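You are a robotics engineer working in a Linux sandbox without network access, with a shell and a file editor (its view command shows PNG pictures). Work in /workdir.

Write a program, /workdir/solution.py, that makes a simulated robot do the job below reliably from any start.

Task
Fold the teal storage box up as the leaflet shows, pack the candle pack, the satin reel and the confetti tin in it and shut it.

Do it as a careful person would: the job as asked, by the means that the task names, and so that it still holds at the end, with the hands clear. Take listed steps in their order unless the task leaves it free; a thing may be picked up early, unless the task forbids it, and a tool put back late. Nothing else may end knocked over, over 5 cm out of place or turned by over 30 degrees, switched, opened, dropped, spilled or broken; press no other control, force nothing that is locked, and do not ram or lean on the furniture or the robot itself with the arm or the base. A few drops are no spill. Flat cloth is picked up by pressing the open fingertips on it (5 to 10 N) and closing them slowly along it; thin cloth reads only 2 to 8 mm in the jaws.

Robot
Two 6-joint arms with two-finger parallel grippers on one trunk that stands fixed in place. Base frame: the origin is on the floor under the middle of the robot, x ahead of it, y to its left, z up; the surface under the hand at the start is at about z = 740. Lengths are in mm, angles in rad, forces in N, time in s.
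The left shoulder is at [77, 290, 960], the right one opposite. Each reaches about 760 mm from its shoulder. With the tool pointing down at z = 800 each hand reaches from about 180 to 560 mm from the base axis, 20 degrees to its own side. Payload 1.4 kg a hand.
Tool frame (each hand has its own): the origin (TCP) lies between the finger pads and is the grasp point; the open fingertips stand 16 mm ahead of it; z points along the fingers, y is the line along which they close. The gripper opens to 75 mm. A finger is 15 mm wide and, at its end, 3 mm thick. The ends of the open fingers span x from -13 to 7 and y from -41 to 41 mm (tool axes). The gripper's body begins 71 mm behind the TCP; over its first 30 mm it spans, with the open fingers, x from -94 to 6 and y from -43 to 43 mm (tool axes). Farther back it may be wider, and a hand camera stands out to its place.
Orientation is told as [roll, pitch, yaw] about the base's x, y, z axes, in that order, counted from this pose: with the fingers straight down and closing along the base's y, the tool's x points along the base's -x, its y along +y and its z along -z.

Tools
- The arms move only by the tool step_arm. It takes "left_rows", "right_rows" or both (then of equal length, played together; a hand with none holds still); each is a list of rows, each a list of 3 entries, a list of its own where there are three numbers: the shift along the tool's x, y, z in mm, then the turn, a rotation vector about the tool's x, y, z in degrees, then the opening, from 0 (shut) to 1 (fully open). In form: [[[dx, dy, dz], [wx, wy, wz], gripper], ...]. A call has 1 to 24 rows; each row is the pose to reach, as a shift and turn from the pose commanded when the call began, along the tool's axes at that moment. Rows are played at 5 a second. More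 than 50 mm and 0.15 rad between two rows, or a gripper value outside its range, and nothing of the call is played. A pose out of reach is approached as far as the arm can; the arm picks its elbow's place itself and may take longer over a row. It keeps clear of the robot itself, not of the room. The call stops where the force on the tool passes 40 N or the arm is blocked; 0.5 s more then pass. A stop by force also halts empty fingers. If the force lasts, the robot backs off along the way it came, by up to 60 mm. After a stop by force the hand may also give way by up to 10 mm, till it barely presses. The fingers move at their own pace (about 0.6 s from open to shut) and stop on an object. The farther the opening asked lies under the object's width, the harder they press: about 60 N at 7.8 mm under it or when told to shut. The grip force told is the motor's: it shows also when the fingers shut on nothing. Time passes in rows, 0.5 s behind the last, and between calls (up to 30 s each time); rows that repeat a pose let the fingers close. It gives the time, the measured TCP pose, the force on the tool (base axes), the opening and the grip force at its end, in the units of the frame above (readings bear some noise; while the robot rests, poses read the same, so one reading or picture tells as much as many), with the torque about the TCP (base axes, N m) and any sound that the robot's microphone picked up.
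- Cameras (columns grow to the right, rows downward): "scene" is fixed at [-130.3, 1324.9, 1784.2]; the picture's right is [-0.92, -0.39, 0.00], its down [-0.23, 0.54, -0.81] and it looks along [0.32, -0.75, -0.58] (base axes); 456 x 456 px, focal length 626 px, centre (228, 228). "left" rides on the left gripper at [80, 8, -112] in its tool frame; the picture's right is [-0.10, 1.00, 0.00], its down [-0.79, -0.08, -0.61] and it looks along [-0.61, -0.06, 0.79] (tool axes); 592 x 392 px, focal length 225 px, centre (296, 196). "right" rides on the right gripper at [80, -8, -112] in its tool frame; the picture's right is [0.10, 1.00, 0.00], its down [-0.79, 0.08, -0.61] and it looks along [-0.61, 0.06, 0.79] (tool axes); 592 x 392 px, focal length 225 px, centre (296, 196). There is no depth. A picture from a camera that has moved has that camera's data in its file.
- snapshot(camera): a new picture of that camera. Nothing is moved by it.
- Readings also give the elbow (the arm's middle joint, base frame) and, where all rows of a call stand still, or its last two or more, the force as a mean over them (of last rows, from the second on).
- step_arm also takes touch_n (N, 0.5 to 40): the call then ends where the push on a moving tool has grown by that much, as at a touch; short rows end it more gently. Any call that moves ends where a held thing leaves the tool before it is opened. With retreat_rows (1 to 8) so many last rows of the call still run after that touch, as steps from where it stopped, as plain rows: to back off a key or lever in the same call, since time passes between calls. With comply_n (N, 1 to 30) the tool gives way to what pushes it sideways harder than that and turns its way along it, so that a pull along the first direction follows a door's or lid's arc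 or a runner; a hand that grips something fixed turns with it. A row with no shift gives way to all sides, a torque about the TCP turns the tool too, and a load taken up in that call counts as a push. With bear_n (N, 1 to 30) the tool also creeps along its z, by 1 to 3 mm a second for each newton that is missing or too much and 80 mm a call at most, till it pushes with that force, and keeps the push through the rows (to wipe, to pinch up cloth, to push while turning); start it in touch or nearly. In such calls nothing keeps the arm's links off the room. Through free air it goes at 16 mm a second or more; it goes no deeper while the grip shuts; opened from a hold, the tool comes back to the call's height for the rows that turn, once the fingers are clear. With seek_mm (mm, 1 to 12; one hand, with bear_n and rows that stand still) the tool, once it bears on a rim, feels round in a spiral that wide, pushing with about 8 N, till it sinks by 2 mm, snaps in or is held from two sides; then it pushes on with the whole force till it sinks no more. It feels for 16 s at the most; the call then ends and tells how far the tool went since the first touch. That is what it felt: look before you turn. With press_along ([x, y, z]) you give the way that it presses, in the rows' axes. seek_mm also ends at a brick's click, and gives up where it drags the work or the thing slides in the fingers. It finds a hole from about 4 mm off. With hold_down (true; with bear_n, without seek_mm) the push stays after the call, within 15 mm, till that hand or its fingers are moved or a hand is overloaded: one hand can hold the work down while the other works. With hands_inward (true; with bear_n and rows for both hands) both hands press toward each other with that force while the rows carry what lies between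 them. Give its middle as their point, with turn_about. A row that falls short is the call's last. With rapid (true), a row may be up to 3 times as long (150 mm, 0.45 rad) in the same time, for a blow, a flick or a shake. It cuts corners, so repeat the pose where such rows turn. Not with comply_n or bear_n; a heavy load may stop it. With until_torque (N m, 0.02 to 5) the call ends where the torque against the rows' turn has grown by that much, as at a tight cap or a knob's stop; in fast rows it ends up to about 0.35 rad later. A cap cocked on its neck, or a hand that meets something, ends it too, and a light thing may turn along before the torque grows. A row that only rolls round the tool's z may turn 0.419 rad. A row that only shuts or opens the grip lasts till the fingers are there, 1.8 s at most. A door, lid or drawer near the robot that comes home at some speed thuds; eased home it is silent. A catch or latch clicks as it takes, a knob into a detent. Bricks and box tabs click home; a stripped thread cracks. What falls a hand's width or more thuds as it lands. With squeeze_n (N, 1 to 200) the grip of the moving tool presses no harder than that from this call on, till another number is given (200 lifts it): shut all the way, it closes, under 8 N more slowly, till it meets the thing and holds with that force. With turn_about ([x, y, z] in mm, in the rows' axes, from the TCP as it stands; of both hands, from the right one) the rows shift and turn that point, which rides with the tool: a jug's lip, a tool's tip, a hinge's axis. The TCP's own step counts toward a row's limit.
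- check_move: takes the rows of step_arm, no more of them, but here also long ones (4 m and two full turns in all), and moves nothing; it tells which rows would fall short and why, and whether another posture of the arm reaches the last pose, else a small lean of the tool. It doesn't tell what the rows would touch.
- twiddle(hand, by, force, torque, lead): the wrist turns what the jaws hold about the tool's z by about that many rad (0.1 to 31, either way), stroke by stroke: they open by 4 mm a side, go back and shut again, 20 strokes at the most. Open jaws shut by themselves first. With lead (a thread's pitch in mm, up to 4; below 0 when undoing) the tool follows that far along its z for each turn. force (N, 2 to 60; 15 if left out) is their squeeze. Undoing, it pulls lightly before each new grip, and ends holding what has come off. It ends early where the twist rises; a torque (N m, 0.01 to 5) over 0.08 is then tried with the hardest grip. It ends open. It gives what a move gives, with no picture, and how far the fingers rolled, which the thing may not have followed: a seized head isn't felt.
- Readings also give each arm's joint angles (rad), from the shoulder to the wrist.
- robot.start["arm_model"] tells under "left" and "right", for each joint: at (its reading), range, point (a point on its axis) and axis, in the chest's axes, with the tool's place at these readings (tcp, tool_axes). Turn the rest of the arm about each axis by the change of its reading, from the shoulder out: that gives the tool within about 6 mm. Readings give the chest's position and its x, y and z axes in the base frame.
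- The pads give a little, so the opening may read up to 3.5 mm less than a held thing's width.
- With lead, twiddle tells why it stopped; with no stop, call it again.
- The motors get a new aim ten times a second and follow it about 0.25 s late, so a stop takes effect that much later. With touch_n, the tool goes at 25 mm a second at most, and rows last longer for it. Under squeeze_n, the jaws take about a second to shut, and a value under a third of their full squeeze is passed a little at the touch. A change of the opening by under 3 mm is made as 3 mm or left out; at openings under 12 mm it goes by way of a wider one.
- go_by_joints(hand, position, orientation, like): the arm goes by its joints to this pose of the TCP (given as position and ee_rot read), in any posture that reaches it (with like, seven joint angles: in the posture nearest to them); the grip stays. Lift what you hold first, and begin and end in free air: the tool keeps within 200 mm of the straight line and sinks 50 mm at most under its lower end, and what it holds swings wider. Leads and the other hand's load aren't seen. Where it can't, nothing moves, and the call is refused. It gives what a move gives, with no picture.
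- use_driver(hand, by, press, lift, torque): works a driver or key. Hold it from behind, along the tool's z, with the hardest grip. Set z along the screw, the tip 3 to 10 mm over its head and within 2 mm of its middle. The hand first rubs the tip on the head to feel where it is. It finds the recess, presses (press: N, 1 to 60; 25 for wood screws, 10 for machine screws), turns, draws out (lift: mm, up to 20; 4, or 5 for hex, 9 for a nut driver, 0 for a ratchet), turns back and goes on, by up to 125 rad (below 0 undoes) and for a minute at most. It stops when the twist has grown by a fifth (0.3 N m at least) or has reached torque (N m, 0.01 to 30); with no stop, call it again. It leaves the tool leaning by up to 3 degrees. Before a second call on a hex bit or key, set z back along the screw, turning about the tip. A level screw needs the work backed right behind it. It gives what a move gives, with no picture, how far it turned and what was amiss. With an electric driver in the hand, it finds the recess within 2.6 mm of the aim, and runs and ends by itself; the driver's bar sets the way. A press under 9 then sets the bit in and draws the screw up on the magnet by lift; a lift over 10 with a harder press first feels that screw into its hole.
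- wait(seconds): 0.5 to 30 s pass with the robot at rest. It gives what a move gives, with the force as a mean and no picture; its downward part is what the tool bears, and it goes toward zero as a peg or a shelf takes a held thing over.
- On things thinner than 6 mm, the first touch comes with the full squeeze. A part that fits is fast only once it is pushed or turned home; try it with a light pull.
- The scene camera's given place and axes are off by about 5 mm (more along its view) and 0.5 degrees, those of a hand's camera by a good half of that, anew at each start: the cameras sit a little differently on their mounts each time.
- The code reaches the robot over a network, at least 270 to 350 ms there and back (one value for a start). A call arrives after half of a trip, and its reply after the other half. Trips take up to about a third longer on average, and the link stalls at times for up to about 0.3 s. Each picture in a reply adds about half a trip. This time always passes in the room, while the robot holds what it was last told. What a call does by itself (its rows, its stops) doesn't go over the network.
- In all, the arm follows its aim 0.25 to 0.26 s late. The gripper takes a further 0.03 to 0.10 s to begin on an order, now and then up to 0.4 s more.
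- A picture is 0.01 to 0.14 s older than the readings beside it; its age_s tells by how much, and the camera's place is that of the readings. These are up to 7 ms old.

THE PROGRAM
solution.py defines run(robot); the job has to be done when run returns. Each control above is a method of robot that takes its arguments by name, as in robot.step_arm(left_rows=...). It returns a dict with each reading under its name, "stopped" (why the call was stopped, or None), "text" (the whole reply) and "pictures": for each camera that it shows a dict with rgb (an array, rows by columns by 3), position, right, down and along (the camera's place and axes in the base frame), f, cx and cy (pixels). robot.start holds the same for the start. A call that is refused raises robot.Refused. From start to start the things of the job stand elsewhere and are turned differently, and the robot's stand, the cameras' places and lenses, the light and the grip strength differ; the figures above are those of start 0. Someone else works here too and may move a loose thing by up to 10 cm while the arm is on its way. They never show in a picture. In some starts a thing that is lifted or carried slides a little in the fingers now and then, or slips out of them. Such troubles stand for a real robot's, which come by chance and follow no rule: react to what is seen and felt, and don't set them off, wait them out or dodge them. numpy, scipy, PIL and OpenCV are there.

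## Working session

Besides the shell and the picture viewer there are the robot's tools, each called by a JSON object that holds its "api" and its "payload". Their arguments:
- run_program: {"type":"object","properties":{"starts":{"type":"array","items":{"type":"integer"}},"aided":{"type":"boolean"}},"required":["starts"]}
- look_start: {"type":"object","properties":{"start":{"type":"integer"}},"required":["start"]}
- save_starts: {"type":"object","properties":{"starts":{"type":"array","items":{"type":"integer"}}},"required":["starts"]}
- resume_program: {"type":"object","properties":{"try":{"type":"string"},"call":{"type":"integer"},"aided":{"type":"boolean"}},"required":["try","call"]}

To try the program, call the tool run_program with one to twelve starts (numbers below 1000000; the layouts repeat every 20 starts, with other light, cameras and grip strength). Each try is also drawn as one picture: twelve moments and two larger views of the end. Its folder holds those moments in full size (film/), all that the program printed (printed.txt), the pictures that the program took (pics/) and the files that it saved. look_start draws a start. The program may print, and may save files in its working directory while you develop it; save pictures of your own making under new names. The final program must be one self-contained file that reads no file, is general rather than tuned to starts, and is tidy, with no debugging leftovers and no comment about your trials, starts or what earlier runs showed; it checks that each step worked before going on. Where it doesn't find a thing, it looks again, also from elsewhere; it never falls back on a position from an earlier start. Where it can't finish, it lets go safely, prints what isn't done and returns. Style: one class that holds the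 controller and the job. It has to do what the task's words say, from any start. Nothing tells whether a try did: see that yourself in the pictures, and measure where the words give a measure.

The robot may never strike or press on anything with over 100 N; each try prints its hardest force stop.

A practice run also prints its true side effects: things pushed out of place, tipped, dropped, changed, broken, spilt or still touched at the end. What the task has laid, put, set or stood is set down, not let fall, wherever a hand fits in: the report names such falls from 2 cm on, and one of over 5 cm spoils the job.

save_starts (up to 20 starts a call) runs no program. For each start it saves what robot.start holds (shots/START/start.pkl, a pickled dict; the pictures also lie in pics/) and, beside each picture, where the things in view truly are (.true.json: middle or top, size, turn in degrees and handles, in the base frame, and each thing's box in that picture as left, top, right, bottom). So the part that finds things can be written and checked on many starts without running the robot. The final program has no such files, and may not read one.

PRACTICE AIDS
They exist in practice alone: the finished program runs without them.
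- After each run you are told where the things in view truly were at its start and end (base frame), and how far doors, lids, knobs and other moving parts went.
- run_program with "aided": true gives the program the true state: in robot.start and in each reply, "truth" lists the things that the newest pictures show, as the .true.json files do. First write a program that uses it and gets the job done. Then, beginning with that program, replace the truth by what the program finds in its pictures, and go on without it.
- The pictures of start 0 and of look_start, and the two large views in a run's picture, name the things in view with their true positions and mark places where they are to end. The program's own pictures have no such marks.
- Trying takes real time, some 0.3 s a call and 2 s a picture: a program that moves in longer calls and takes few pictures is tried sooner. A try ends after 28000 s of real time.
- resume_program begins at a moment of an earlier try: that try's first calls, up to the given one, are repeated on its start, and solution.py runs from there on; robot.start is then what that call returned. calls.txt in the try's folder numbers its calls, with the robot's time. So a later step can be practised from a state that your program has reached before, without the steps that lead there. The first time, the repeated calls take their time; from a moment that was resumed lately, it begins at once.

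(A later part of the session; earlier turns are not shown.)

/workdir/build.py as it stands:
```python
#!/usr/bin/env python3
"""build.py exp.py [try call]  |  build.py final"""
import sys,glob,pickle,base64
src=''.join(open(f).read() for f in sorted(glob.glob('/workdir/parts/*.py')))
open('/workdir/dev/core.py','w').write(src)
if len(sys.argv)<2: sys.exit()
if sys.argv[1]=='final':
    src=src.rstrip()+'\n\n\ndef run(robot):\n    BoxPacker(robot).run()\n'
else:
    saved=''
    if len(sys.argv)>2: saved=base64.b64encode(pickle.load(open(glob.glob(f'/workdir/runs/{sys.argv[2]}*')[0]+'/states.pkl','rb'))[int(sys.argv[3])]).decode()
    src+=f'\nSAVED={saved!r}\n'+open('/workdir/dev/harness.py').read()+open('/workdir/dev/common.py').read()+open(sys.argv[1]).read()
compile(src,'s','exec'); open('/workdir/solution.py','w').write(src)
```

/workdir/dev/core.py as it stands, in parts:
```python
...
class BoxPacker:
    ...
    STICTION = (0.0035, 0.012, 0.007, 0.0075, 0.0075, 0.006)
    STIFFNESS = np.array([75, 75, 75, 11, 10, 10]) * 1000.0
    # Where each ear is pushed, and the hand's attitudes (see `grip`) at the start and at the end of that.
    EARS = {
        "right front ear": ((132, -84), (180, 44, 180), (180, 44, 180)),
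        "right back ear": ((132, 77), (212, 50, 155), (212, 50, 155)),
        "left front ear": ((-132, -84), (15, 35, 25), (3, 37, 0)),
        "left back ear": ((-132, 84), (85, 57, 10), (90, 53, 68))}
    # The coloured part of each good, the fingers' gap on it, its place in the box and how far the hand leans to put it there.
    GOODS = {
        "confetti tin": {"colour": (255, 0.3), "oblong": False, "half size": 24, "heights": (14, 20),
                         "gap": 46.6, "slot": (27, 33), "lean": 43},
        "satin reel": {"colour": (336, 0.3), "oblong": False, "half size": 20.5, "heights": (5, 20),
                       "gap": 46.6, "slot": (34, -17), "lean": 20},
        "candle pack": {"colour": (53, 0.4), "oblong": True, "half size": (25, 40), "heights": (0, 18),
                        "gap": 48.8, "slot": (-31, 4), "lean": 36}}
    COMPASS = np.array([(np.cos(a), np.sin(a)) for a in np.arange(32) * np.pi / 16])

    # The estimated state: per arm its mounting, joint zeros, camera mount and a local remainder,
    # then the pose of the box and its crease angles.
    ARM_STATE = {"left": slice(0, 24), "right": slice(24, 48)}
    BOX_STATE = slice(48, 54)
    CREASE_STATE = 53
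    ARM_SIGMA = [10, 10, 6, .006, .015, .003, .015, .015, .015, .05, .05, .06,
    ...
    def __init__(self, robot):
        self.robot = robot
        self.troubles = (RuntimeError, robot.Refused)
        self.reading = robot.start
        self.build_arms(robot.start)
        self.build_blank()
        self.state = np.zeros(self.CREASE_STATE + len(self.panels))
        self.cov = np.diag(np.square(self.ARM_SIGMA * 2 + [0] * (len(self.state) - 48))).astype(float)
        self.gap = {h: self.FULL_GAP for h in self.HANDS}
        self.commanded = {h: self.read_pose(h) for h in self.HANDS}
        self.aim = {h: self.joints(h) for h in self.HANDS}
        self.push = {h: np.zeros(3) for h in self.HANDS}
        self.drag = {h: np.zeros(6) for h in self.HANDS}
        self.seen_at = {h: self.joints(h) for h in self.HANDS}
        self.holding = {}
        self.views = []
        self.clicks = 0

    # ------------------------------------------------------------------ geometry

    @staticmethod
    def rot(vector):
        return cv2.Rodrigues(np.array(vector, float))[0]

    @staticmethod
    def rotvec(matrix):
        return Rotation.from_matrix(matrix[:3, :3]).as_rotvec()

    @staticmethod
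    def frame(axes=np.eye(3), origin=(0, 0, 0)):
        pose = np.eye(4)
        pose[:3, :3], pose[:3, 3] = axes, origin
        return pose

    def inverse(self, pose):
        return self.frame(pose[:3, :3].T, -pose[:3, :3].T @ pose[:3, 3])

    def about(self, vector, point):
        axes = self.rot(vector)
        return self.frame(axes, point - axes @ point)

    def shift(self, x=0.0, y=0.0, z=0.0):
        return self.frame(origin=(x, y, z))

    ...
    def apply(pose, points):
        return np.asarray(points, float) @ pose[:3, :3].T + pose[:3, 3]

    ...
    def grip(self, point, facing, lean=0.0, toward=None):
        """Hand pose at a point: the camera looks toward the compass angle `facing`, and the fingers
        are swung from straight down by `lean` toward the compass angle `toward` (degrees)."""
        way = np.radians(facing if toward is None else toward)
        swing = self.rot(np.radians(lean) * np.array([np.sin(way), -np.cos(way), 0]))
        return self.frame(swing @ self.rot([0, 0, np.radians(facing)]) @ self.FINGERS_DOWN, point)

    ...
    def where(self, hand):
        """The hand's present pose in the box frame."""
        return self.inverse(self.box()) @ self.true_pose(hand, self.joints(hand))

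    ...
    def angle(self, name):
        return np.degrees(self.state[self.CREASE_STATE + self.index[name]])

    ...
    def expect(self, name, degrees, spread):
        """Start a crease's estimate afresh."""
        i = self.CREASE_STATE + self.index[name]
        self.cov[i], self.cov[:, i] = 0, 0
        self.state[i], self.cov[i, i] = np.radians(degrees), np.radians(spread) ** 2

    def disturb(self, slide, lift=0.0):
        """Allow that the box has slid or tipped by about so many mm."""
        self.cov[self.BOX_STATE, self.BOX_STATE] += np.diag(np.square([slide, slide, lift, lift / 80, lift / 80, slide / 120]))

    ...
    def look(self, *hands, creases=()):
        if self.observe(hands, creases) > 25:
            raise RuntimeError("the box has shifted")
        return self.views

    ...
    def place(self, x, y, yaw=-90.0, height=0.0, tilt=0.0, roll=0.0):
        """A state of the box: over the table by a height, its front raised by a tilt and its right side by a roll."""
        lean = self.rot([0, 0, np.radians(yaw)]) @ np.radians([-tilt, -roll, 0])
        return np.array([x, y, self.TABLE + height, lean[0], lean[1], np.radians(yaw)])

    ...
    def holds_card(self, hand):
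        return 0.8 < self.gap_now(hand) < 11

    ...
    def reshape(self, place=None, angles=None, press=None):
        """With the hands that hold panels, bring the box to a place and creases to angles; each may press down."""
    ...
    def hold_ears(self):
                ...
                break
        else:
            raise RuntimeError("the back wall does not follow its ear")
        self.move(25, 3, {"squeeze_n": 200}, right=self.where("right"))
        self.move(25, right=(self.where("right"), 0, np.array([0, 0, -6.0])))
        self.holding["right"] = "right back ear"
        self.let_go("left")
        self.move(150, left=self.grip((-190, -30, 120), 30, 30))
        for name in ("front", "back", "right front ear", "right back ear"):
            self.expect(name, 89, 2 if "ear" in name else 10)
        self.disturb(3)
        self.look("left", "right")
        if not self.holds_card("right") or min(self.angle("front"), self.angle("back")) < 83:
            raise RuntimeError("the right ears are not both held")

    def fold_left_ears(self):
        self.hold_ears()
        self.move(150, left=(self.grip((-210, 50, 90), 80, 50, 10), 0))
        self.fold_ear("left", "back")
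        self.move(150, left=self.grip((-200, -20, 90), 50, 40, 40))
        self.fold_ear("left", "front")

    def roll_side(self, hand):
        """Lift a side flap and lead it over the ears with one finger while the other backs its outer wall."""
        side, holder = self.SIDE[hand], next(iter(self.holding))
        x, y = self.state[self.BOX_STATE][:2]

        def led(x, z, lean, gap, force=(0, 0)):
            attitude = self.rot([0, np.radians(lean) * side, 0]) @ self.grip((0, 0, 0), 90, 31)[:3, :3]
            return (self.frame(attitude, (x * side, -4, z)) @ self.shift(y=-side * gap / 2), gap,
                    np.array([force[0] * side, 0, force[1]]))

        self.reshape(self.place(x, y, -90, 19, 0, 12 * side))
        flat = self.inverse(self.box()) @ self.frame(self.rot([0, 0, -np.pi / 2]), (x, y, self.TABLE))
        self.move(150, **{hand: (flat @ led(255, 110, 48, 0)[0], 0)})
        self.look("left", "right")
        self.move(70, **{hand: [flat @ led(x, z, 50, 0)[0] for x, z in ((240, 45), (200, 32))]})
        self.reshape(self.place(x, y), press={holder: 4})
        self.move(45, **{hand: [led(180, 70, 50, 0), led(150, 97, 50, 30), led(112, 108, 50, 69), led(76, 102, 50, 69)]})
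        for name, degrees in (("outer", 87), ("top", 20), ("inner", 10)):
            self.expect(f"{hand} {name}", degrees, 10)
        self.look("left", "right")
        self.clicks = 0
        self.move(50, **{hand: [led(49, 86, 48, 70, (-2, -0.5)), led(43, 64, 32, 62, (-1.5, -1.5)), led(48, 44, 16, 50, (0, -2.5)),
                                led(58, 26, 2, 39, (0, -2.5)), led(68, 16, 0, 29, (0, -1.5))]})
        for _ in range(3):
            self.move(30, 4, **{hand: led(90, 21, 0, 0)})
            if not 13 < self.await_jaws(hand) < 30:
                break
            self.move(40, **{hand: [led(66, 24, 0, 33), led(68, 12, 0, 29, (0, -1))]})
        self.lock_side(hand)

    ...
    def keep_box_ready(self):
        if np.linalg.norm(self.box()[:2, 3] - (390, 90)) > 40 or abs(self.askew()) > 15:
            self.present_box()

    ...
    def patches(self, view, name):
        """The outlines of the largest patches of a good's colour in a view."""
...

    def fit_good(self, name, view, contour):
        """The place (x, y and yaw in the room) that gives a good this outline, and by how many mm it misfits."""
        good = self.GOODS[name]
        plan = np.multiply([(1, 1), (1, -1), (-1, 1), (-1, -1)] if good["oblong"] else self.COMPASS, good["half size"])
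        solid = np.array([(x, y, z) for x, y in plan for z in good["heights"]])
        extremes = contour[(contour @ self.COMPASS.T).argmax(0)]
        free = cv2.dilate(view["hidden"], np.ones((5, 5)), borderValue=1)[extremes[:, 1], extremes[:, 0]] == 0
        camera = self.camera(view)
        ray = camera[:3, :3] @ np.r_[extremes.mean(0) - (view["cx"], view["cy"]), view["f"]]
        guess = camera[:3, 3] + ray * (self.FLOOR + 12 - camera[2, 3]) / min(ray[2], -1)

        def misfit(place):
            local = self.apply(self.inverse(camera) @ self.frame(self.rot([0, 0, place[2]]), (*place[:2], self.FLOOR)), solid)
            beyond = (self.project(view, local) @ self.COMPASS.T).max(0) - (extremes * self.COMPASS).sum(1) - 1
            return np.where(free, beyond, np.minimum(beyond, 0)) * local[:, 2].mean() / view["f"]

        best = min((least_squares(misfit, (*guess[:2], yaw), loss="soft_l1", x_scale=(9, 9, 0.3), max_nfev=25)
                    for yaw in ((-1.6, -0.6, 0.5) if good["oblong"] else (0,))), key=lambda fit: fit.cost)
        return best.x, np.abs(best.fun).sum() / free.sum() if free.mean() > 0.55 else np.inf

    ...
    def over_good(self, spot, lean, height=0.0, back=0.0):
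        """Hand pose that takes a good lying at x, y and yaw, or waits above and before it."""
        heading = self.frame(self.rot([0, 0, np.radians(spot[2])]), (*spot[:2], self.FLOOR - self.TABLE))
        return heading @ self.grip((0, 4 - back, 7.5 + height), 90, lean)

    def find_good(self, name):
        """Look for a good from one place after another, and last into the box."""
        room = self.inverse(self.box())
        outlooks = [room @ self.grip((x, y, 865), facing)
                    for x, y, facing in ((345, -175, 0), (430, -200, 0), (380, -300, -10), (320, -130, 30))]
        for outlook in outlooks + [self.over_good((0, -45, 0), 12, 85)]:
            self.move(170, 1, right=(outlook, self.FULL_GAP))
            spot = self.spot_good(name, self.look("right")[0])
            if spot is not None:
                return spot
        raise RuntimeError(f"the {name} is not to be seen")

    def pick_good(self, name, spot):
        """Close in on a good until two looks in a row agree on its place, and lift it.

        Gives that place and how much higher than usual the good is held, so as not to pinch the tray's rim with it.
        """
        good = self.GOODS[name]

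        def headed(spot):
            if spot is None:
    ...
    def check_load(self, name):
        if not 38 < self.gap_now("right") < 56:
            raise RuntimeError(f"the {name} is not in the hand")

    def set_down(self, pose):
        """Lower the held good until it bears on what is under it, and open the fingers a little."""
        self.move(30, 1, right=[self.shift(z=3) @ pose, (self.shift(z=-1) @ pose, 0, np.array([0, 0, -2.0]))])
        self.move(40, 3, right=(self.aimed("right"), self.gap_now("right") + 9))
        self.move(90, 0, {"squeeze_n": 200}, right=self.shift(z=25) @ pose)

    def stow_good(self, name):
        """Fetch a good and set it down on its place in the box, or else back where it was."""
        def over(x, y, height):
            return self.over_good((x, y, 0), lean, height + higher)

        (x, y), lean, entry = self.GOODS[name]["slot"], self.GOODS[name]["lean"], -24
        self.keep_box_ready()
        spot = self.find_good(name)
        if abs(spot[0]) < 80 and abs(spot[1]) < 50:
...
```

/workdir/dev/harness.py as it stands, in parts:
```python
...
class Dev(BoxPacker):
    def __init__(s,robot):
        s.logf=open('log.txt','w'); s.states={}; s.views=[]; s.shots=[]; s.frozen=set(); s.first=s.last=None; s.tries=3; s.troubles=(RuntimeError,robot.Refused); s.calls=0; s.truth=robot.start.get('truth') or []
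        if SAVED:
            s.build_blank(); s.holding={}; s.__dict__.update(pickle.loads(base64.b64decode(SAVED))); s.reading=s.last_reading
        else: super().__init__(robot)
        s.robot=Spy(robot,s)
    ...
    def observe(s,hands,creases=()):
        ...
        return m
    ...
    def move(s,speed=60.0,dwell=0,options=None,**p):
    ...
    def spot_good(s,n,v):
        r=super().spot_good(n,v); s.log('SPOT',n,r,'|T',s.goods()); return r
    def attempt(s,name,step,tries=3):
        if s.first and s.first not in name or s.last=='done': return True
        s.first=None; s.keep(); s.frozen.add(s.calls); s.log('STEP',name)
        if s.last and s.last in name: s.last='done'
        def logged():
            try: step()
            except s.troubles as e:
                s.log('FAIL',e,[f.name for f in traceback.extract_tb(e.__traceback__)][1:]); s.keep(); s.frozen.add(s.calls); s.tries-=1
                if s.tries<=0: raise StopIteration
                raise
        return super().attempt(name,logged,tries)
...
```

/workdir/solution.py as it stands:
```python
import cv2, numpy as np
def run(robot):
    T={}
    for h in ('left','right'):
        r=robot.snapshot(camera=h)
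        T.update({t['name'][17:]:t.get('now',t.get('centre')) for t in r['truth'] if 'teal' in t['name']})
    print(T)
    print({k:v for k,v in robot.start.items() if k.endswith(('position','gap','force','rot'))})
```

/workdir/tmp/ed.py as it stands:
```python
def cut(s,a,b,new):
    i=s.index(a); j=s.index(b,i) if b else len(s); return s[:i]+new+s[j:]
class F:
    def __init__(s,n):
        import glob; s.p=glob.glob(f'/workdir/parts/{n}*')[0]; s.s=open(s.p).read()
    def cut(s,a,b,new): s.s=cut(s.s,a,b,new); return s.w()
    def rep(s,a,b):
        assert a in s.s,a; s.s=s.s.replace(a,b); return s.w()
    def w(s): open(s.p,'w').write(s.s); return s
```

{"api": "resume_program", "payload": {"try": "096_start21", "call": 138, "aided": true}}

```text
start 21: the program ran to its end; ended at 246 s after 2 calls; force stops 0; side effects: box right front ear is still touched; box right back ear is still touched; picture: runs/100_start21/film.png
truly, at the start (base frame, mm): teal storage box middle [397.0, 155.0, 741.0], turned -90.0 degrees; candle pack middle [538.0, -166.0, 753.0], turned -87.0 degrees; teal storage box inside top [401.0, 155.0, 743.0], turned -90.0 degrees; satin reel middle [443.0, -166.0, 754.0], turned -100.0 degrees; confetti tin middle [363.0, -166.0, 754.0], turned -80.0 degrees; teal storage box front wall middle [311.0, 156.0, 741.0], turned to 0.0 degrees (shut 90.0, open 0.0); teal storage box left front ear middle [312.0, 271.0, 741.0], turned to -0.0 degrees (shut 90.0, open 0.0); teal storage box left outer wall middle [398.0, 279.0, 741.0], turned to -0.0 degrees (shut 90.0, open 0.0); parts tray middle [458.0, -166.0, 745.0], turned -90.0 degrees; teal storage box back wall middle [485.0, 155.0, 741.0], turned to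 -0.0 degrees (shut 90.0, open 0.0); teal storage box left wall top middle [398.0, 313.0, 741.0], turned to 0.0 degrees (shut 90.0, open 0.0); teal storage box right front ear middle [311.0, 41.0, 741.0], turned to -0.0 degrees (shut 90.0, open 0.0); teal storage box left back ear middle [484.0, 270.0, 741.0], turned to 0.0 degrees (shut 90.0, open 0.0); teal storage box right outer wall middle [397.0, 31.0, 741.0], turned to -0.0 degrees (shut 90.0, open 0.0); teal storage box right inner wall middle [396.0, -36.0, 741.0], turned to 0.0 degrees (shut 90.0, open 0.0); teal storage box left inner wall middle [398.0, 346.0, 741.0], turned to 0.0 degrees (shut 90.0, open 0.0)
truly, at the end (base frame, mm): teal storage box middle [391.0, 151.0, 760.0], turned -91.0 degrees; candle pack middle [538.0, -166.0, 753.0], turned -87.0 degrees; teal storage box inside top [395.0, 151.0, 761.0], turned -91.0 degrees; satin reel middle [443.0, -166.0, 754.0], turned -100.0 degrees; confetti tin middle [363.0, -166.0, 754.0], turned -80.0 degrees; teal storage box right back ear middle [419.0, 57.0, 771.0], turned to 90.9 degrees (shut 90.0, open 0.0); teal storage box right outer wall middle [388.0, 29.0, 742.0], turned to 9.7 degrees (shut 90.0, open 0.0); teal storage box right front ear middle [346.0, 58.0, 778.0], turned to 91.3 degrees (shut 90.0, open 0.0); teal storage box left inner wall middle [396.0, 339.0, 797.0], turned to 0.3 degrees (shut 90.0, open 0.0); teal storage box left wall top middle [395.0, 306.0, 790.0], turned to 0.2 degrees (shut 90.0, open 0.0); teal storage box right wall top middle [387.0, -5.0, 742.0], turned to 0.7 degrees (shut 90.0, open 0.0); teal storage box left outer wall middle [394.0, 273.0, 783.0], turned to 0.8 degrees (shut 90.0, open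 0.0); teal storage box left front ear middle [350.0, 232.0, 811.0], turned to 94.8 degrees (shut 90.0, open 0.0); teal storage box right inner wall middle [386.0, -38.0, 742.0], turned to 0.2 degrees (shut 90.0, open 0.0); teal storage box front wall middle [324.0, 148.0, 788.0], turned to 70.2 degrees (shut 90.0, open 0.0); teal storage box back wall middle [446.0, 144.0, 790.0], turned to 92.4 degrees (shut 90.0, open 0.0)
truly, parts that move: teal storage box front wall turns from 90 (shut) to 0 (open) degrees: 0 at the start, 0 to 87.4 on the way, 70.2 at the end; teal storage box left front ear turns from 90 (shut) to 0 (open) degrees: -0 at the start, -0 to 94.9 on the way, 94.8 at the end; teal storage box left outer wall turns from 90 (shut) to 0 (open) degrees: -0 at the start, -0 to 0.8 on the way, 0.8 at the end; teal storage box back wall turns from 90 (shut) to 0 (open) degrees: -0 at the start, -0 to 92.4 on the way, 92.4 at the end; teal storage box left wall top turns from 90 (shut) to 0 (open) degrees: 0 at the start, 0 to 1.1 on the way, 0.2 at the end; teal storage box right front ear turns from 90 (shut) to 0 (open) degrees: -0 at the start, -0 to 92.9 on the way, 91.3 at the end; teal storage box left back ear turns from 90 (shut) to 0 (open) degrees: 0 at the start, 0 to 93 on the way, 93 at the end; teal storage box right outer wall turns from 90 (shut) to 0 (open) degrees: -0 at the start, -0 to 9.8 on the way, 9.7 at the end
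{'': [391.0, 151.0, 760.0], 'right back ear': 90.9, 'right outer wall': 9.7, 'right front ear': 91.3, 'left inner wall': 0.3, 'left wall top': 0.2, 'right wall top': 0.7, 'left outer wall': 0.8, 'left front ear': 94.8, 'right inner wall': 0.2, 'front wall': 70.2, 'back wall': 92.4, 'right lid wing': 0.1}
{'left_position': [358.2, 327.9, 816.3], 'left_ee_rot': [0.111, -0.62, -1.457], 'left_contact_force': [-0.7, -0.2, -1.6], 'left_finger_gap': 0.0, 'left_gripper_force': 39.1, 'right_position': [384.9, 61.6, 766.8], 'right_ee_rot': [0.218, -0.672, -0.178], 'right_contact_force': [1.6, 3.3, -0.2], 'right_finger_gap': 2.0, 'right_gripper_force': 50.9, 'chest position': [0.0, -0.2, 960.1]}
```

```bash
cd /workdir/tmp && cat > e101.py <<'EOF'
from ed import F
f=F('80')
f.rep('''        camera = self.camera(view)
        ray = camera[:3, :3] @ np.r_[extremes.mean(0) - (view["cx"], view["cy"]), view["f"]]
        guess = camera[:3, 3] + ray * (self.FLOOR + 12 - camera[2, 3]) / min(ray[2], -1)
''','''        to_camera, guess = self.inverse(self.camera(view)), self.sighted(view, extremes.mean(0), self.FLOOR + 12)
''')
f.rep('self.apply(self.inverse(camera) @ self.frame(','self.apply(to_camera @ self.frame(')
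f.rep('''    def fit_good(self''','''    def sighted(self, view, pixel, height):
        """The point of the room that a pixel shows at a height."""
        camera = self.camera(view)
        ray = camera[:3, :3] @ np.r_[pixel - (view["cx"], view["cy"]), view["f"]]
        return camera[:3, 3] + ray * (height - camera[2, 3]) / min(ray[2], -1)

    def fit_good(self''')
f.cut('    def find_good','    def pick_good','''    @staticmethod
    def within_walls(point):
        return abs(point[0]) < 90 and abs(point[1]) < 56

    def find_good(self, name):
        """Look for a good outside the box from one place after another; gives its place or None."""
        for x, y, facing in ((345, -175, 0), (430, -200, 0), (380, -300, -10), (320, -130, 30)):
            self.move(170, 1, right=(self.inverse(self.box()) @ self.grip((x, y, 865), facing), self.FULL_GAP))
            spot = self.spot_good(name, self.look("right")[0])
            if spot is not None and not self.within_walls(spot):
                return spot
        return None

''')
f.cut('    def stow_good',None,'''    def carry_in(self, name, spot, higher):
        """Lower the held good into the box and slide it toward the back wall; if that fails, put it back."""
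        def over(along, across, height):
            return self.over_good((along, across, 0), lean, height + higher)

        (x, landing, y), lean = self.GOODS[name]["slot"], self.GOODS[name]["lean"]
        source = self.box() @ self.over_good(spot, lean, higher)
        try:
            self.disturb(3)
            self.observe(["left"])
            self.move(130, right=[over(215, -24, 36), over(140, -24, 80)])
            self.check_load(name)
            self.move(110, 1, right=over(x, -24, 78))
            self.check_load(name)
            self.observe(self.HANDS)
            self.move(60, right=[over(x, np.clip(landing, -22, 8), 68), over(x, min(landing, 12), 35), over(x, landing, 6)])
        except self.troubles:
            self.check_load(name)
            source, pose = self.inverse(self.box()) @ source, self.where("right")
            self.move(100, right=[self.shift(z=90 - pose[2, 3]) @ pose, self.shift(z=80) @ source, self.shift(z=10) @ source])
            self.set_down(source)
            raise
        self.set_down(over(x, y, 0))
        self.move(90, right=over(x, -24, 80))

    def stow_good(self, name):
        """Fetch a good, set it down in the box and see that it lies there."""
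        self.keep_box_ready()
        spot = self.find_good(name)
        if spot is not None:
            self.carry_in(name, *self.pick_good(name, spot))
        self.move(120, 1, right=(self.over_good((15, -36, 0), 20, 88), self.FULL_GAP))
        self.disturb(6)
        view, to_box = self.look("right")[0], self.inverse(self.box())
        self.move(150, right=self.over_good((215, -36, 0), 20, 90))
        tops = [self.sighted(view, contour.mean(0), self.FLOOR + 20) for contour in self.patches(view, name)]
        if not any(self.within_walls(self.apply(to_box, top)) for top in tops):
            raise RuntimeError(f"the {name} is not {'to be found' if spot is None else 'in the box'}")
''')
h=F('00')
h.rep('"slot": (27, 33)','"slot": (27, 20, 35)').rep('"slot": (34, -17)','"slot": (34, -26, -8)').rep('"slot": (-31, 4)','"slot": (-31, -3, 10)')
h.rep('''    # The coloured part of each good, the fingers' gap on it, its place in the box and how far the hand leans to put it there.
''','''    # The coloured part of each good, the fingers' gap on it, its slot in the box (x, the y at which it is lowered and
    # the y that it is pushed toward, so that it lies clear of the tuck) and how far the hand leans to put it there.
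''')
s=F('70')
s.cut('''        for name in ("front", "back", "right front ear", "right back ear"):''','    def fold_left_ears','''        self.expect("right front ear", 89, 2)
        self.expect("right back ear", 89, 2)
        self.disturb(3)
        self.check_walls()

    def check_walls(self):
        """Look; while the right hand holds the ears, make sure that neither has slipped from it."""
        walls = ("front", "back") if "right" in self.holding else ()
        for name in walls:
            self.expect(name, self.UPRIGHT, 10)
        self.look("left", "right", creases=walls)
        if walls and (not self.holds_card("right") or min(map(self.angle, walls)) < 82):
            raise RuntimeError("the right ears are not both held")

''')
s.cut('''        self.reshape(self.place(x, y, -90, 19, 0, 12 * side))''','''        self.clicks = 0''','''        curled = self.angle(f"{hand} inner") > 30
        self.reshape(self.place(x, y) if curled else self.place(x, y, -90, 19, 0, 12 * side))
        flat = self.inverse(self.box()) @ self.frame(self.rot([0, 0, -np.pi / 2]), (x, y, self.TABLE))
        self.move(150, **{hand: (flat @ led(255, 110, 48, 0)[0], 0)})
        self.look("left", "right")
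        self.move(70, **{hand: [flat @ led(out, z, 50, 0)[0] for out, z in ((240, 45), (200, 32))]})
        self.reshape(self.place(x, y), press={holder: 4})
        rising = ((150, 80, 69), (106, 80, 69), (68, 90, 69)) if curled else ((180, 70, 0), (150, 97, 30), (112, 108, 69), (76, 102, 69))
        self.move(45, **{hand: [led(out, z, 50, gap) for out, z, gap in rising]})
        for name, degrees in zip(("outer", "top", "inner"), (65, 35, 65) if curled else (87, 20, 10)):
            self.expect(f"{hand} {name}", degrees, 10)
        self.check_walls()
''')
s.rep('''        def led(x, z, lean''','''        def led(out, z, lean''').rep('(x * side, -4, z)','(out * side, -4, z)')
F('90').rep('tries=3','tries=4')
EOF
python3 e101.py; cd ..; sed -i 's/def attempt(s,name,step,tries=3)/def attempt(s,name,step,tries=4)/' dev/harness.py
# test of the retry: sabotage by opening the right jaws briefly before the roll
./B "
orig=BoxPacker.lock_side; n=[0]
def ls(s,hand):
    n[0]+=1
    if n[0]==1:
        for name, degrees in (('outer', 90), ('top', 81), ('inner', 99)): s.expect(f'{hand} {name}', degrees, 0.5)
        raise RuntimeError('test')
    orig(s,hand)
BoxPacker.lock_side=ls
d.go(first='lock the left',last='lock the right',tries=3)" 097_start21 145
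```

```text
(no output)
```

{"api": "resume_program", "payload": {"try": "097_start21", "call": 145, "aided": true}}

```text
start 21: the program ran to its end; ended at 528 s after 173 calls; force stops 0; side effects: box left side is still touched; box left inner is still touched; picture: runs/101_start21/film.png
truly, at the start (base frame, mm): teal storage box middle [397.0, 155.0, 741.0], turned -90.0 degrees; candle pack middle [538.0, -166.0, 753.0], turned -87.0 degrees; teal storage box inside top [401.0, 155.0, 743.0], turned -90.0 degrees; satin reel middle [443.0, -166.0, 754.0], turned -100.0 degrees; confetti tin middle [363.0, -166.0, 754.0], turned -80.0 degrees; teal storage box front wall middle [311.0, 156.0, 741.0], turned to 0.0 degrees (shut 90.0, open 0.0); teal storage box left front ear middle [312.0, 271.0, 741.0], turned to -0.0 degrees (shut 90.0, open 0.0); teal storage box left outer wall middle [398.0, 279.0, 741.0], turned to -0.0 degrees (shut 90.0, open 0.0); parts tray middle [458.0, -166.0, 745.0], turned -90.0 degrees; teal storage box back wall middle [485.0, 155.0, 741.0], turned to -0.0 degrees (shut 90.0, open 0.0); teal storage box left wall top middle [398.0, 313.0, 741.0], turned to 0.0 degrees (shut 90.0, open 0.0); teal storage box right front ear middle [311.0, 41.0, 741.0], turned to -0.0 degrees (shut 90.0, open 0.0); teal storage box left back ear middle [484.0, 270.0, 741.0], turned to 0.0 degrees (shut 90.0, open 0.0); teal storage box right outer wall middle [397.0, 31.0, 741.0], turned to -0.0 degrees (shut 90.0, open 0.0); teal storage box right inner wall middle [396.0, -36.0, 741.0], turned to 0.0 degrees (shut 90.0, open 0.0); teal storage box left inner wall middle [398.0, 346.0, 741.0], turned to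 0.0 degrees (shut 90.0, open 0.0)
truly, at the end (base frame, mm): teal storage box middle [390.0, 166.0, 742.0], turned -89.0 degrees; candle pack middle [538.0, -166.0, 753.0], turned -87.0 degrees; satin reel middle [443.0, -166.0, 754.0], turned -100.0 degrees; confetti tin middle [363.0, -166.0, 754.0], turned -80.0 degrees; teal storage box left inner wall middle [389.0, 253.0, 775.0], turned to 100.4 degrees (shut 90.0, open 0.0); teal storage box left outer wall middle [389.0, 259.0, 773.0], turned to 90.0 degrees (shut 90.0, open 0.0); teal storage box left front ear middle [357.0, 256.0, 773.0], turned to 89.6 degrees (shut 90.0, open 0.0); teal storage box left wall top middle [390.0, 256.0, 804.0], turned to 80.0 degrees (shut 90.0, open 0.0); teal storage box right wall top middle [393.0, 76.0, 804.0], turned to 79.9 degrees (shut 90.0, open 0.0); teal storage box right front ear middle [360.0, 75.0, 773.0], turned to 89.5 degrees (shut 90.0, open 0.0); teal storage box right inner wall middle [392.0, 80.0, 775.0], turned to 99.4 degrees (shut 90.0, open 0.0); teal storage box right outer wall middle [392.0, 73.0, 773.0], turned to 89.6 degrees (shut 90.0, open 0.0); teal storage box front wall middle [334.0, 165.0, 774.0], turned to 89.0 degrees (shut 90.0, open 0.0); teal storage box right lid wing middle [453.0, 63.0, 858.0], turned to 0.2 degrees (shut 90.0, open 0.0); teal storage box left lid wing middle [450.0, 272.0, 858.0], turned to 0.0 degrees (shut 90.0, open 0.0); teal storage box back wall middle [448.0, 167.0, 772.0], turned to 88.9 degrees (shut 90.0, open 0.0)
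truly, parts that move: teal storage box front wall turns from 90 (shut) to 0 (open) degrees: 0 at the start, 0 to 123.9 on the way, 89 at the end; teal storage box left front ear turns from 90 (shut) to 0 (open) degrees: -0 at the start, -0.2 to 162.3 on the way, 89.6 at the end; teal storage box left outer wall turns from 90 (shut) to 0 (open) degrees: -0 at the start, -0 to 90.5 on the way, 90 at the end; teal storage box back wall turns from 90 (shut) to 0 (open) degrees: -0 at the start, -0.1 to 90.8 on the way, 88.9 at the end; teal storage box left wall top turns from 90 (shut) to 0 (open) degrees: 0 at the start, 0 to 98.5 on the way, 80 at the end; teal storage box right front ear turns from 90 (shut) to 0 (open) degrees: -0 at the start, -0 to 157.5 on the way, 89.5 at the end; teal storage box left back ear turns from 90 (shut) to 0 (open) degrees: 0 at the start, -0.6 to 159.2 on the way, 89.6 at the end; teal storage box right outer wall turns from 90 (shut) to 0 (open) degrees: -0 at the start, -0.4 to 90.5 on the way, 89.6 at the end
Trying to roll and lock the left wall: test
Trying to roll and lock the left wall: the right ears are not both held
The box is folded, packed and shut.
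```

```bash
cd /workdir; ./L 1 | grep -v "creep\|jaws\|lock_side [lr]\|let_go" | cut -c1-190
```

```text
/workdir/runs/101_start21
[145] STEP roll and lock the left wall
[146]   reshape r 92,8,12 off 2,4,2 g2.2
[147]   roll_side l -269,-8,39 off 1,-0,-0 g0.0
[149] roll_side LOOK l122/295 r55/159 m16  box 391,157 y-89 (+1-1-0 y-1) Rfe=89(T92) Rbe=92 Ro=0(T11) Lfe=89?
[150]   roll_side l -202,-7,-28 off -2,1,-1 g0.0
[151]   reshape r 87,1,8 off 2,0,-1 g2.2
[152]   roll_side l -103,-2,75 off -5,2,-0 g69.0
[154] check_walls LOOK l132/246 r118/164 m5  box 389,157 y-91 (+3-1+1 y-0) Rfe=89(T93) Ro=0 Lfe=89(T96) Lbe=88(T94) Lo=90 Lt=19 Li=11
[155]   roll_side l -82,-5,16 off 1,-1,0 g27.5
[156]   roll_side l -92,-4,19 off -2,0,-2 g8.5
[159] ROLLED o90.2 t69.9 i110.2 edge x87.2 z2.8 F87.6 Lfe89.8 Lbe89.7 l -92,-4,19 off -2,0,-2 g8.5 tilt 0.1 yaw -0.9 N50
[159] FAIL test ['close_left', 'roll_side', '_ls', 'ls']
[161]   withdraw l -199,-22,91 off 1,-3,-4 g33.8
[162]   home l -238,-29,134 off 2,-1,-1 g74.8
[164]   withdraw r 201,-17,93 off 1,-2,-2 g27.2
[165]   home r 275,-14,129 off -0,0,-1 g75.0
[167] attempt LOOK l83/268 r259/399 m3 MOVED 2 box 391,158 y-91 (+1-3-0 y-0) F=69? B=80? Rfe=84? Rbe=85? Ri=3(T-0) Rw=3(T0) Lfe=84 Lbe=71(T90) Lo=87(T52) Lt=88(T48) Li=99(T63) Lw=-3(T0)
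[168]   take_front l -48,-91,75 off -3,-0,1 g44.0
[169] take_front LOOK l89/251 m7  box 392,158 y-91 (+0-3-0 y-0) Rfe=84(T93) Ri=3(T-0) Rw=1? Lbe=71(T90) Lo=87(T52) Lt=88(T48) Li=99(T63) Lw=-3(T0)
[170]   take_front l -45,-69,33 off 0,0,-1 g2.5
[172]   reshape l -45,-52,40 off 1,13,5 g2.5
[174] hold_front LOOK l14/287 r129/327 m11  box 401,158 y-91 (+4-5+4 y-1) F=85(T80) B=80(T77) Rfe=84(T93) Ri=3(T-0) Lbe=71(T90) Lo=87(T51) Lt=88(T48) Li=99(T63) Lw=-3(T0)
[175]   hold_ears r 92,-10,73 off 1,-0,-2 g45.8
[177] hold_ears LOOK l14/296 r120/289 m10  box 403,157 y-92 (+2-4+4 y-0) F=85(T80) B=80? Rfe=84(T93) Rbe=87(T92) Ri=5? Lfe=83(T86) Lbe=71(T90) Lo=87(T51) Lt=88(T48) Li=99(T63) Lw=-4?
[178]   hold_ears r 92,35,31 off 1,-0,-0 g2.0
[179]   hold_ears r 94,10,18 off 3,-2,-5 g36.0
[181] hold_ears LOOK l63/284 r92/229 m9  box 403,157 y-91 (+3-3+4 y-1) F=85(T80) B=75? Rfe=86(T93) Rbe=87(T90) Ri=5(T-0) Lfe=83(T86) Lbe=71(T90) Lo=87(T51) Lt=88(T48) Li=99(T63) Lw=-1?
[182]   hold_ears r 92,10,18 off 1,-2,-5 g22.0
[183]   hold_ears r 92,10,19 off 1,-2,-4 g2.8
[189] draw_ear_down LOOK l20/253 r64/171 m10  box 403,157 y-91 (+4-3+4 y-1) F=85(T80) B=85? Rfe=86(T90) Rbe=87(T90) Ri=5(T-0) Lfe=83(T86) Lbe=71(T90) Lo=87(T51) Lt=88(T48) Li=99(T63)
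[198] draw_ear_down LOOK l27/248 r64/165 m10  box 403,157 y-91 (+5-3+3 y-1) F=85(T80) Rfe=86(T91) Rbe=87(T91) Ri=5(T-0) Lfe=83(T86) Lbe=71(T90) Lo=87(T51) Lt=88(T48) Li=98(T63)
[200] draw_ear_down LOOK l35/247 r65/165 m10  box 403,157 y-91 (+5-3+3 y-1) F=85(T80) Rfe=86(T91) Rbe=87(T91) Ri=5(T-0) Lfe=83(T86) Lbe=71(T90) Lo=87(T51) Lt=89(T48) Li=98(T63)
[202] draw_ear_down LOOK l33/247 r65/164 m10  box 403,157 y-91 (+5-2+3 y-1) F=85(T80) Rfe=86(T91) Rbe=87(T91) Ri=5(T-0) Lfe=83(T86) Lbe=71(T90) Lo=87(T51) Lt=89(T48) Li=98(T63)
[203]   hold_ears r 94,10,16 off 3,-2,-7 g22.2
[204]   hold_ears r 93,11,19 off 2,-1,-4 g2.8
[215] draw_ear_down LOOK l16/246 r47/183 m17  box 403,157 y-91 (+6-2+3 y-1) F=85(T80) Rfe=86(T90) Rbe=87(T90) Ri=5(T-0) Lfe=83(T86) Lbe=71(T90) Lo=87(T51) Lt=89(T48) Li=98(T63)
[216]   hold_ears r 91,9,17 off -0,-0,1 g2.0
[217]   hold_ears r 91,8,16 off 0,-1,-1 g2.0
[219]   hold_ears l -189,-30,119 off 1,-0,-1 g40.0
[221] check_walls LOOK l72/256 r80/200 m12  box 414,156 y-94 (+2-2+3 y-1) F=84(T80) B=91(T79) Rfe=89 Rbe=89 Ri=5(T-0) Lfe=83(T86) Lbe=71? Lo=87? Lt=89(T49) Li=98(T62)
[222]   reshape r 91,12,16 off -0,3,1 g2.0
[223]   roll_side l -256,-2,109 off 0,1,-1 g0.0
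[225] roll_side LOOK l116/287 r136/207 m5  box 421,156 y-91 (-5-1+3 y-0) F=83(T80) B=82(T79) lid=-4(T-0) Ri=6(T-0) Lfe=83? Lt=89(T49) Li=97(T62)
[226]   roll_side l -201,-4,31 off -1,-1,-1 g0.0
[227]   reshape r 90,-3,16 off -2,3,-2 g2.0
[228]   roll_side l -93,-3,62 off -3,1,-2 g69.0
[230] check_walls LOOK l128/237 r150/246 m8  box 415,158 y-90 (+1-3+1 y-1) F=82? B=81? lid=-4? Ri=6(T-0) Lfe=83(T86) Lbe=72(T90) Lo=58(T61) Lt=41(T49) Li=70(T62)
[230] FAIL the right ears are not both held ['close_left', 'roll_side', 'check_walls']
[232]   withdraw l -199,-19,95 off 1,-2,-0 g75.0
[233]   home l -240,-51,135 off -0,-1,0 g75.0
[235]   withdraw r 200,-17,93 off 0,-1,-2 g27.0
[236]   home r 276,-45,128 off 1,-1,-2 g75.0
[238] attempt LOOK l89/224 r142/294 m7  box 413,157 y-90 (+1-2-0 y+0) Ri=6(T-0) Lfe=83(T86) Lbe=72(T90) Lo=56(T52) Lt=44(T49) Li=69(T62)
[239]   take_front l -45,-82,77 off -0,2,1 g44.0
[240] take_front LOOK l84/238 m6  box 413,157 y-90 (+1-2-0 y+0) F=82(T69) B=81(T78) Ri=6(T-0) Lfe=83(T86) Lbe=72(T90) Lo=56(T52) Lt=44(T49) Li=69(T62)
[241]   take_front l -43,-57,36 off 2,4,0 g2.5
[243]   reshape l -44,-88,36 off 0,3,-0 g2.5
[245] hold_front LOOK l25/143 r169/325 m8  box 390,160 y-90 (+3-2+1 y-0) F=87 B=81(T74) lid=-4(T-0) Ri=6(T-0) Lfe=82(T86) Lbe=72(T90) Lo=55(T48) Lt=44(T50) Li=69(T63)
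[246]   hold_ears r 93,-11,73 off 2,-1,-2 g44.0
[248] hold_ears LOOK l24/136 r169/270 m6  box 390,161 y-90 (+2-3+1 y-0) B=81? lid=-4? Ri=6? Lfe=83(T86) Lbe=72(T90) Lo=55(T48) Lt=44(T50) Li=69(T63)
[249]   hold_ears r 93,32,30 off 2,-2,-1 g2.0
[250]   hold_ears r 92,10,19 off 1,-2,-4 g36.0
[252] hold_ears LOOK l28/122 r151/235 m5  box 390,161 y-90 (+3-3+1 y-0) Rbe=88(T91) Ri=6(T-0) Lfe=83(T86) Lbe=72(T90) Lo=56(T48) Lt=44(T50) Li=69(T63)
[253]   hold_ears r 93,9,17 off 2,-3,-6 g22.0
[254]   hold_ears r 93,9,17 off 2,-3,-6 g3.0
[261] draw_ear_down LOOK l34/118 r146/197 m6  box 390,161 y-90 (+4-2+1 y-0) B=86? Rfe=89(T93) Rbe=88(T93) Ri=6(T-0) Lfe=83(T86) Lbe=72(T90) Lo=56(T48) Lt=44(T50) Li=69(T63)
[262]   hold_ears r 87,5,12 off -1,-1,1 g2.2
[263]   hold_ears r 87,4,10 off -0,-1,-1 g2.2
[265]   hold_ears l -187,-32,117 off 3,-2,-3 g40.0
[267] check_walls LOOK l53/179 r134/214 m8  box 390,167 y-90 (+4-7-0 y+0) B=87(T86) Rfe=89(T92) Rbe=89(T92) Ri=6(T-0) Lfe=83? Lbe=72? Lo=56? Lt=44(T50) Li=69(T63)
[268]   reshape r 93,6,12 off -1,1,2 g2.2
[269]   roll_side l -257,-5,110 off -0,0,0 g0.0
[271] roll_side LOOK l87/221 r157/210 m5  box 389,164 y-89 (+4-3-0 y-0) B=87(T86) lid=-3(T-0) Rfe=89 Rbe=90 Ri=6(T-0) Lt=44(T50) Li=69(T63)
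[272]   roll_side l -202,-6,31 off 0,-1,-1 g0.0
[273]   reshape r 90,3,11 off 2,-1,-1 g2.2
[274]   roll_side l -93,-3,62 off -3,1,-1 g68.8
[276] check_walls LOOK l111/210 r144/183 m9  box 390,167 y-90 (+5-5-0 y-1) B=87? lid=-3? Ri=5? Lfe=83(T86) Lbe=72(T90) Lo=61 Lt=45(T50) Li=69(T63)
[277]   roll_side l -81,-11,12 off 2,-7,-4 g28.8
[278]   roll_side l -88,-11,16 off 2,-7,-5 g8.5
[281] ROLLED o89.9 t72.4 i107.8 edge x87.2 z2.6 F86.8 Lfe89.5 Lbe89.5 l -88,-11,16 off 2,-7,-5 g8.5 tilt -0.2 yaw -0.3 N44
[284] !! ['heard: click, click']
[289] lock_side LOOK l106/179 r135/189 m6  box 390,166 y-90 (+3-5-0 y+0) Rfe=89(T92) Rbe=89(T92) Ri=5(T-0) Lfe=90 Lbe=90 Lo=90 Lt=81 Li=99
[289] STEP roll and lock the right wall
[290]   hold_side l -90,-34,77 off -0,1,1 g36.0
[291]   hold_side l -90,-5,23 off 0,-1,-1 g8.8
[294]   close_right r 153,-19,82 off 1,-1,-3 g30.2
[296] close_right LOOK l71/137 r233/332 m4  box 392,164 y-90 (+1-3+1 y-0) Rfe=90 Rbe=89(T92) Ri=5(T-0)
[297]   reshape l -95,-5,24 off -1,-0,1 g8.8
[298]   roll_side r 270,-7,35 off 0,-1,-2 g0.0
[300] roll_side LOOK l73/141 r236/309 m5  box 394,165 y-90 (-1-3+2 y+0) lid=-3(T-0) Rbe=89? Ri=5(T-0)
[301]   roll_side r 201,-8,-31 off 1,-2,-2 g0.0
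[302]   reshape l -84,-11,25 off 2,-3,-1 g8.8
[303]   roll_side r 105,-3,72 off 6,1,-3 g68.5
[305] check_walls LOOK l61/151 r150/222 m5  box 389,168 y-89 (+1-4+3 y-1) lid=-3? Rbe=89(T92) Ro=90 Rt=13 Ri=6(T10)
[306]   roll_side r 82,-3,20 off -1,1,4 g27.5
[307]   roll_side r 91,-1,22 off 1,3,1 g8.5
[310] ROLLED o90.0 t71.3 i108.8 edge x87.2 z2.7 F87.1 Rfe89.6 Rbe89.6 r 91,-1,22 off 1,3,1 g8.5 tilt -0.2 yaw 0.1 N51
[313] !! ['heard: click, click']
[318] lock_side LOOK l84/120 r113/192 m5  box 388,168 y-89 (+2-2+1 y-0) F=90 Rbe=90 Rt=81 Ri=99 Lbe=92(T90)
[318] FINISHED
[318] end 527.1 cpu 25
```

```bash
cd /workdir/tmp && cat > e102.py <<'EOF'
from ed import F
F('00').rep('''        self.holding = {}
''','''        self.holding = {}
        self.unlocked = set(self.panels) - {"base"}
''').rep('''    # Cross-sections of a finger''','''    # The most that each kind of crease keeps of its fold while neither a hand nor another panel holds it.
    KEPT = {"front": 69, "back": 78, "lid": 45, "tuck": 55, "ear": 92, "outer": 50, "top": 45, "inner": 63, "wing": 56}
    # Cross-sections of a finger''')
F('90').rep('''        self.holding = {}
        self.disturb(10)
''','''        self.holding = {}
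        self.disturb(10)
        loose = sorted(self.unlocked)
        for name in loose:
            self.expect(name, min(self.angle(name), self.KEPT[name.split()[-1]]), 8)
        self.observe(self.HANDS, loose)
''').rep('''                self.observe(self.HANDS, list(self.panels)[1:])
''','')
s=F('70')
s.rep('''        for name, degrees in (("outer", 90), ("top", 81), ("inner", 99), ("front ear", 90), ("back ear", 90)):
            self.expect(f"{hand} {name}", degrees, 0.5)
''','''        wall = {f"{hand} outer": 90, f"{hand} top": 81, f"{hand} inner": 99, f"{hand} front ear": 90, f"{hand} back ear": 90}
        for name, degrees in wall.items():
            self.expect(name, degrees, 0.5)
''').rep('''wall did not click")
''','''wall did not click")
        self.unlocked -= {"front", "back", *wall}
''')
l=F('85')
l.rep('''not inside the walls")
''','''not inside the walls")
        self.unlocked -= {"left wing", "right wing"}
''').rep('''not inside the front wall")
''','''not inside the front wall")
        self.unlocked.clear()
''')
EOF
python3 e102.py; cd ..; sed -i "s/s.build_blank(); s.holding={};/s.build_blank(); s.holding={}; s.unlocked=set(s.panels)-{'base'};/" dev/harness.py; ./build.py dev/e1.py 097_start21 145
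```

```text
(no output)
```

{"api": "resume_program", "payload": {"try": "097_start21", "call": 145, "aided": true}}

```text
start 21: the program ran to its end; ended at 588 s after 177 calls; force stops 0; side effects: box right front ear is still touched; box right back ear is still touched; box left inner is still touched; picture: runs/102_start21/film.png
truly, at the start (base frame, mm): teal storage box middle [397.0, 155.0, 741.0], turned -90.0 degrees; candle pack middle [538.0, -166.0, 753.0], turned -87.0 degrees; teal storage box inside top [401.0, 155.0, 743.0], turned -90.0 degrees; satin reel middle [443.0, -166.0, 754.0], turned -100.0 degrees; confetti tin middle [363.0, -166.0, 754.0], turned -80.0 degrees; teal storage box front wall middle [311.0, 156.0, 741.0], turned to 0.0 degrees (shut 90.0, open 0.0); teal storage box left front ear middle [312.0, 271.0, 741.0], turned to -0.0 degrees (shut 90.0, open 0.0); teal storage box left outer wall middle [398.0, 279.0, 741.0], turned to -0.0 degrees (shut 90.0, open 0.0); parts tray middle [458.0, -166.0, 745.0], turned -90.0 degrees; teal storage box back wall middle [485.0, 155.0, 741.0], turned to -0.0 degrees (shut 90.0, open 0.0); teal storage box left wall top middle [398.0, 313.0, 741.0], turned to 0.0 degrees (shut 90.0, open 0.0); teal storage box right front ear middle [311.0, 41.0, 741.0], turned to -0.0 degrees (shut 90.0, open 0.0); teal storage box left back ear middle [484.0, 270.0, 741.0], turned to 0.0 degrees (shut 90.0, open 0.0); teal storage box right outer wall middle [397.0, 31.0, 741.0], turned to -0.0 degrees (shut 90.0, open 0.0); teal storage box right inner wall middle [396.0, -36.0, 741.0], turned to 0.0 degrees (shut 90.0, open 0.0); teal storage box left inner wall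 middle [398.0, 346.0, 741.0], turned to 0.0 degrees (shut 90.0, open 0.0)
truly, at the end (base frame, mm): teal storage box middle [398.0, 156.0, 742.0], turned -88.0 degrees; candle pack middle [538.0, -166.0, 753.0], turned -87.0 degrees; satin reel middle [443.0, -166.0, 754.0], turned -100.0 degrees; confetti tin middle [363.0, -166.0, 754.0], turned -80.0 degrees; teal storage box right back ear middle [433.0, 67.0, 771.0], turned to 91.2 degrees (shut 90.0, open 0.0); teal storage box right front ear middle [367.0, 65.0, 773.0], turned to 91.6 degrees (shut 90.0, open 0.0); teal storage box left inner wall middle [394.0, 253.0, 807.0], turned to 72.0 degrees (shut 90.0, open 0.0); teal storage box right outer wall middle [403.0, 32.0, 742.0], turned to 0.8 degrees (shut 90.0, open 0.0); teal storage box left wall top middle [393.0, 283.0, 796.0], turned to 36.9 degrees (shut 90.0, open 0.0); teal storage box left front ear middle [361.0, 245.0, 773.0], turned to 88.0 degrees (shut 90.0, open 0.0); teal storage box left outer wall middle [394.0, 266.0, 767.0], turned to 56.0 degrees (shut 90.0, open 0.0); teal storage box right wall top middle [404.0, -2.0, 742.0], turned to 0.1 degrees (shut 90.0, open 0.0); teal storage box left back ear middle [427.0, 247.0, 772.0], turned to 89.1 degrees (shut 90.0, open 0.0); teal storage box left lid wing middle [453.0, 262.0, 858.0], turned to 0.0 degrees (shut 90.0, open 0.0); teal storage box back wall middle [455.0, 158.0, 772.0], turned to 88.7 degrees (shut 90.0, open 0.0); teal storage box right inner wall middle [405.0, -35.0, 743.0], turned to -0.0 degrees (shut 90.0, open 0.0)
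truly, parts that move: teal storage box front wall turns from 90 (shut) to 0 (open) degrees: 0 at the start, 0 to 87.6 on the way, 85.5 at the end; teal storage box left front ear turns from 90 (shut) to 0 (open) degrees: -0 at the start, -0 to 95.9 on the way, 88 at the end; teal storage box left outer wall turns from 90 (shut) to 0 (open) degrees: -0 at the start, -0 to 90.5 on the way, 56 at the end; teal storage box back wall turns from 90 (shut) to 0 (open) degrees: -0 at the start, -0 to 90.8 on the way, 88.7 at the end; teal storage box left wall top turns from 90 (shut) to 0 (open) degrees: 0 at the start, 0 to 98.5 on the way, 36.9 at the end; teal storage box right front ear turns from 90 (shut) to 0 (open) degrees: -0 at the start, -0 to 92.8 on the way, 91.6 at the end; teal storage box left back ear turns from 90 (shut) to 0 (open) degrees: 0 at the start, 0 to 94 on the way, 89.1 at the end; teal storage box right outer wall turns from 90 (shut) to 0 (open) degrees: -0 at the start, -0 to 10.6 on the way, 0.8 at the end
Trying to roll and lock the left wall: test
Trying to roll and lock the left wall: the tabs of the left wall did not click
```

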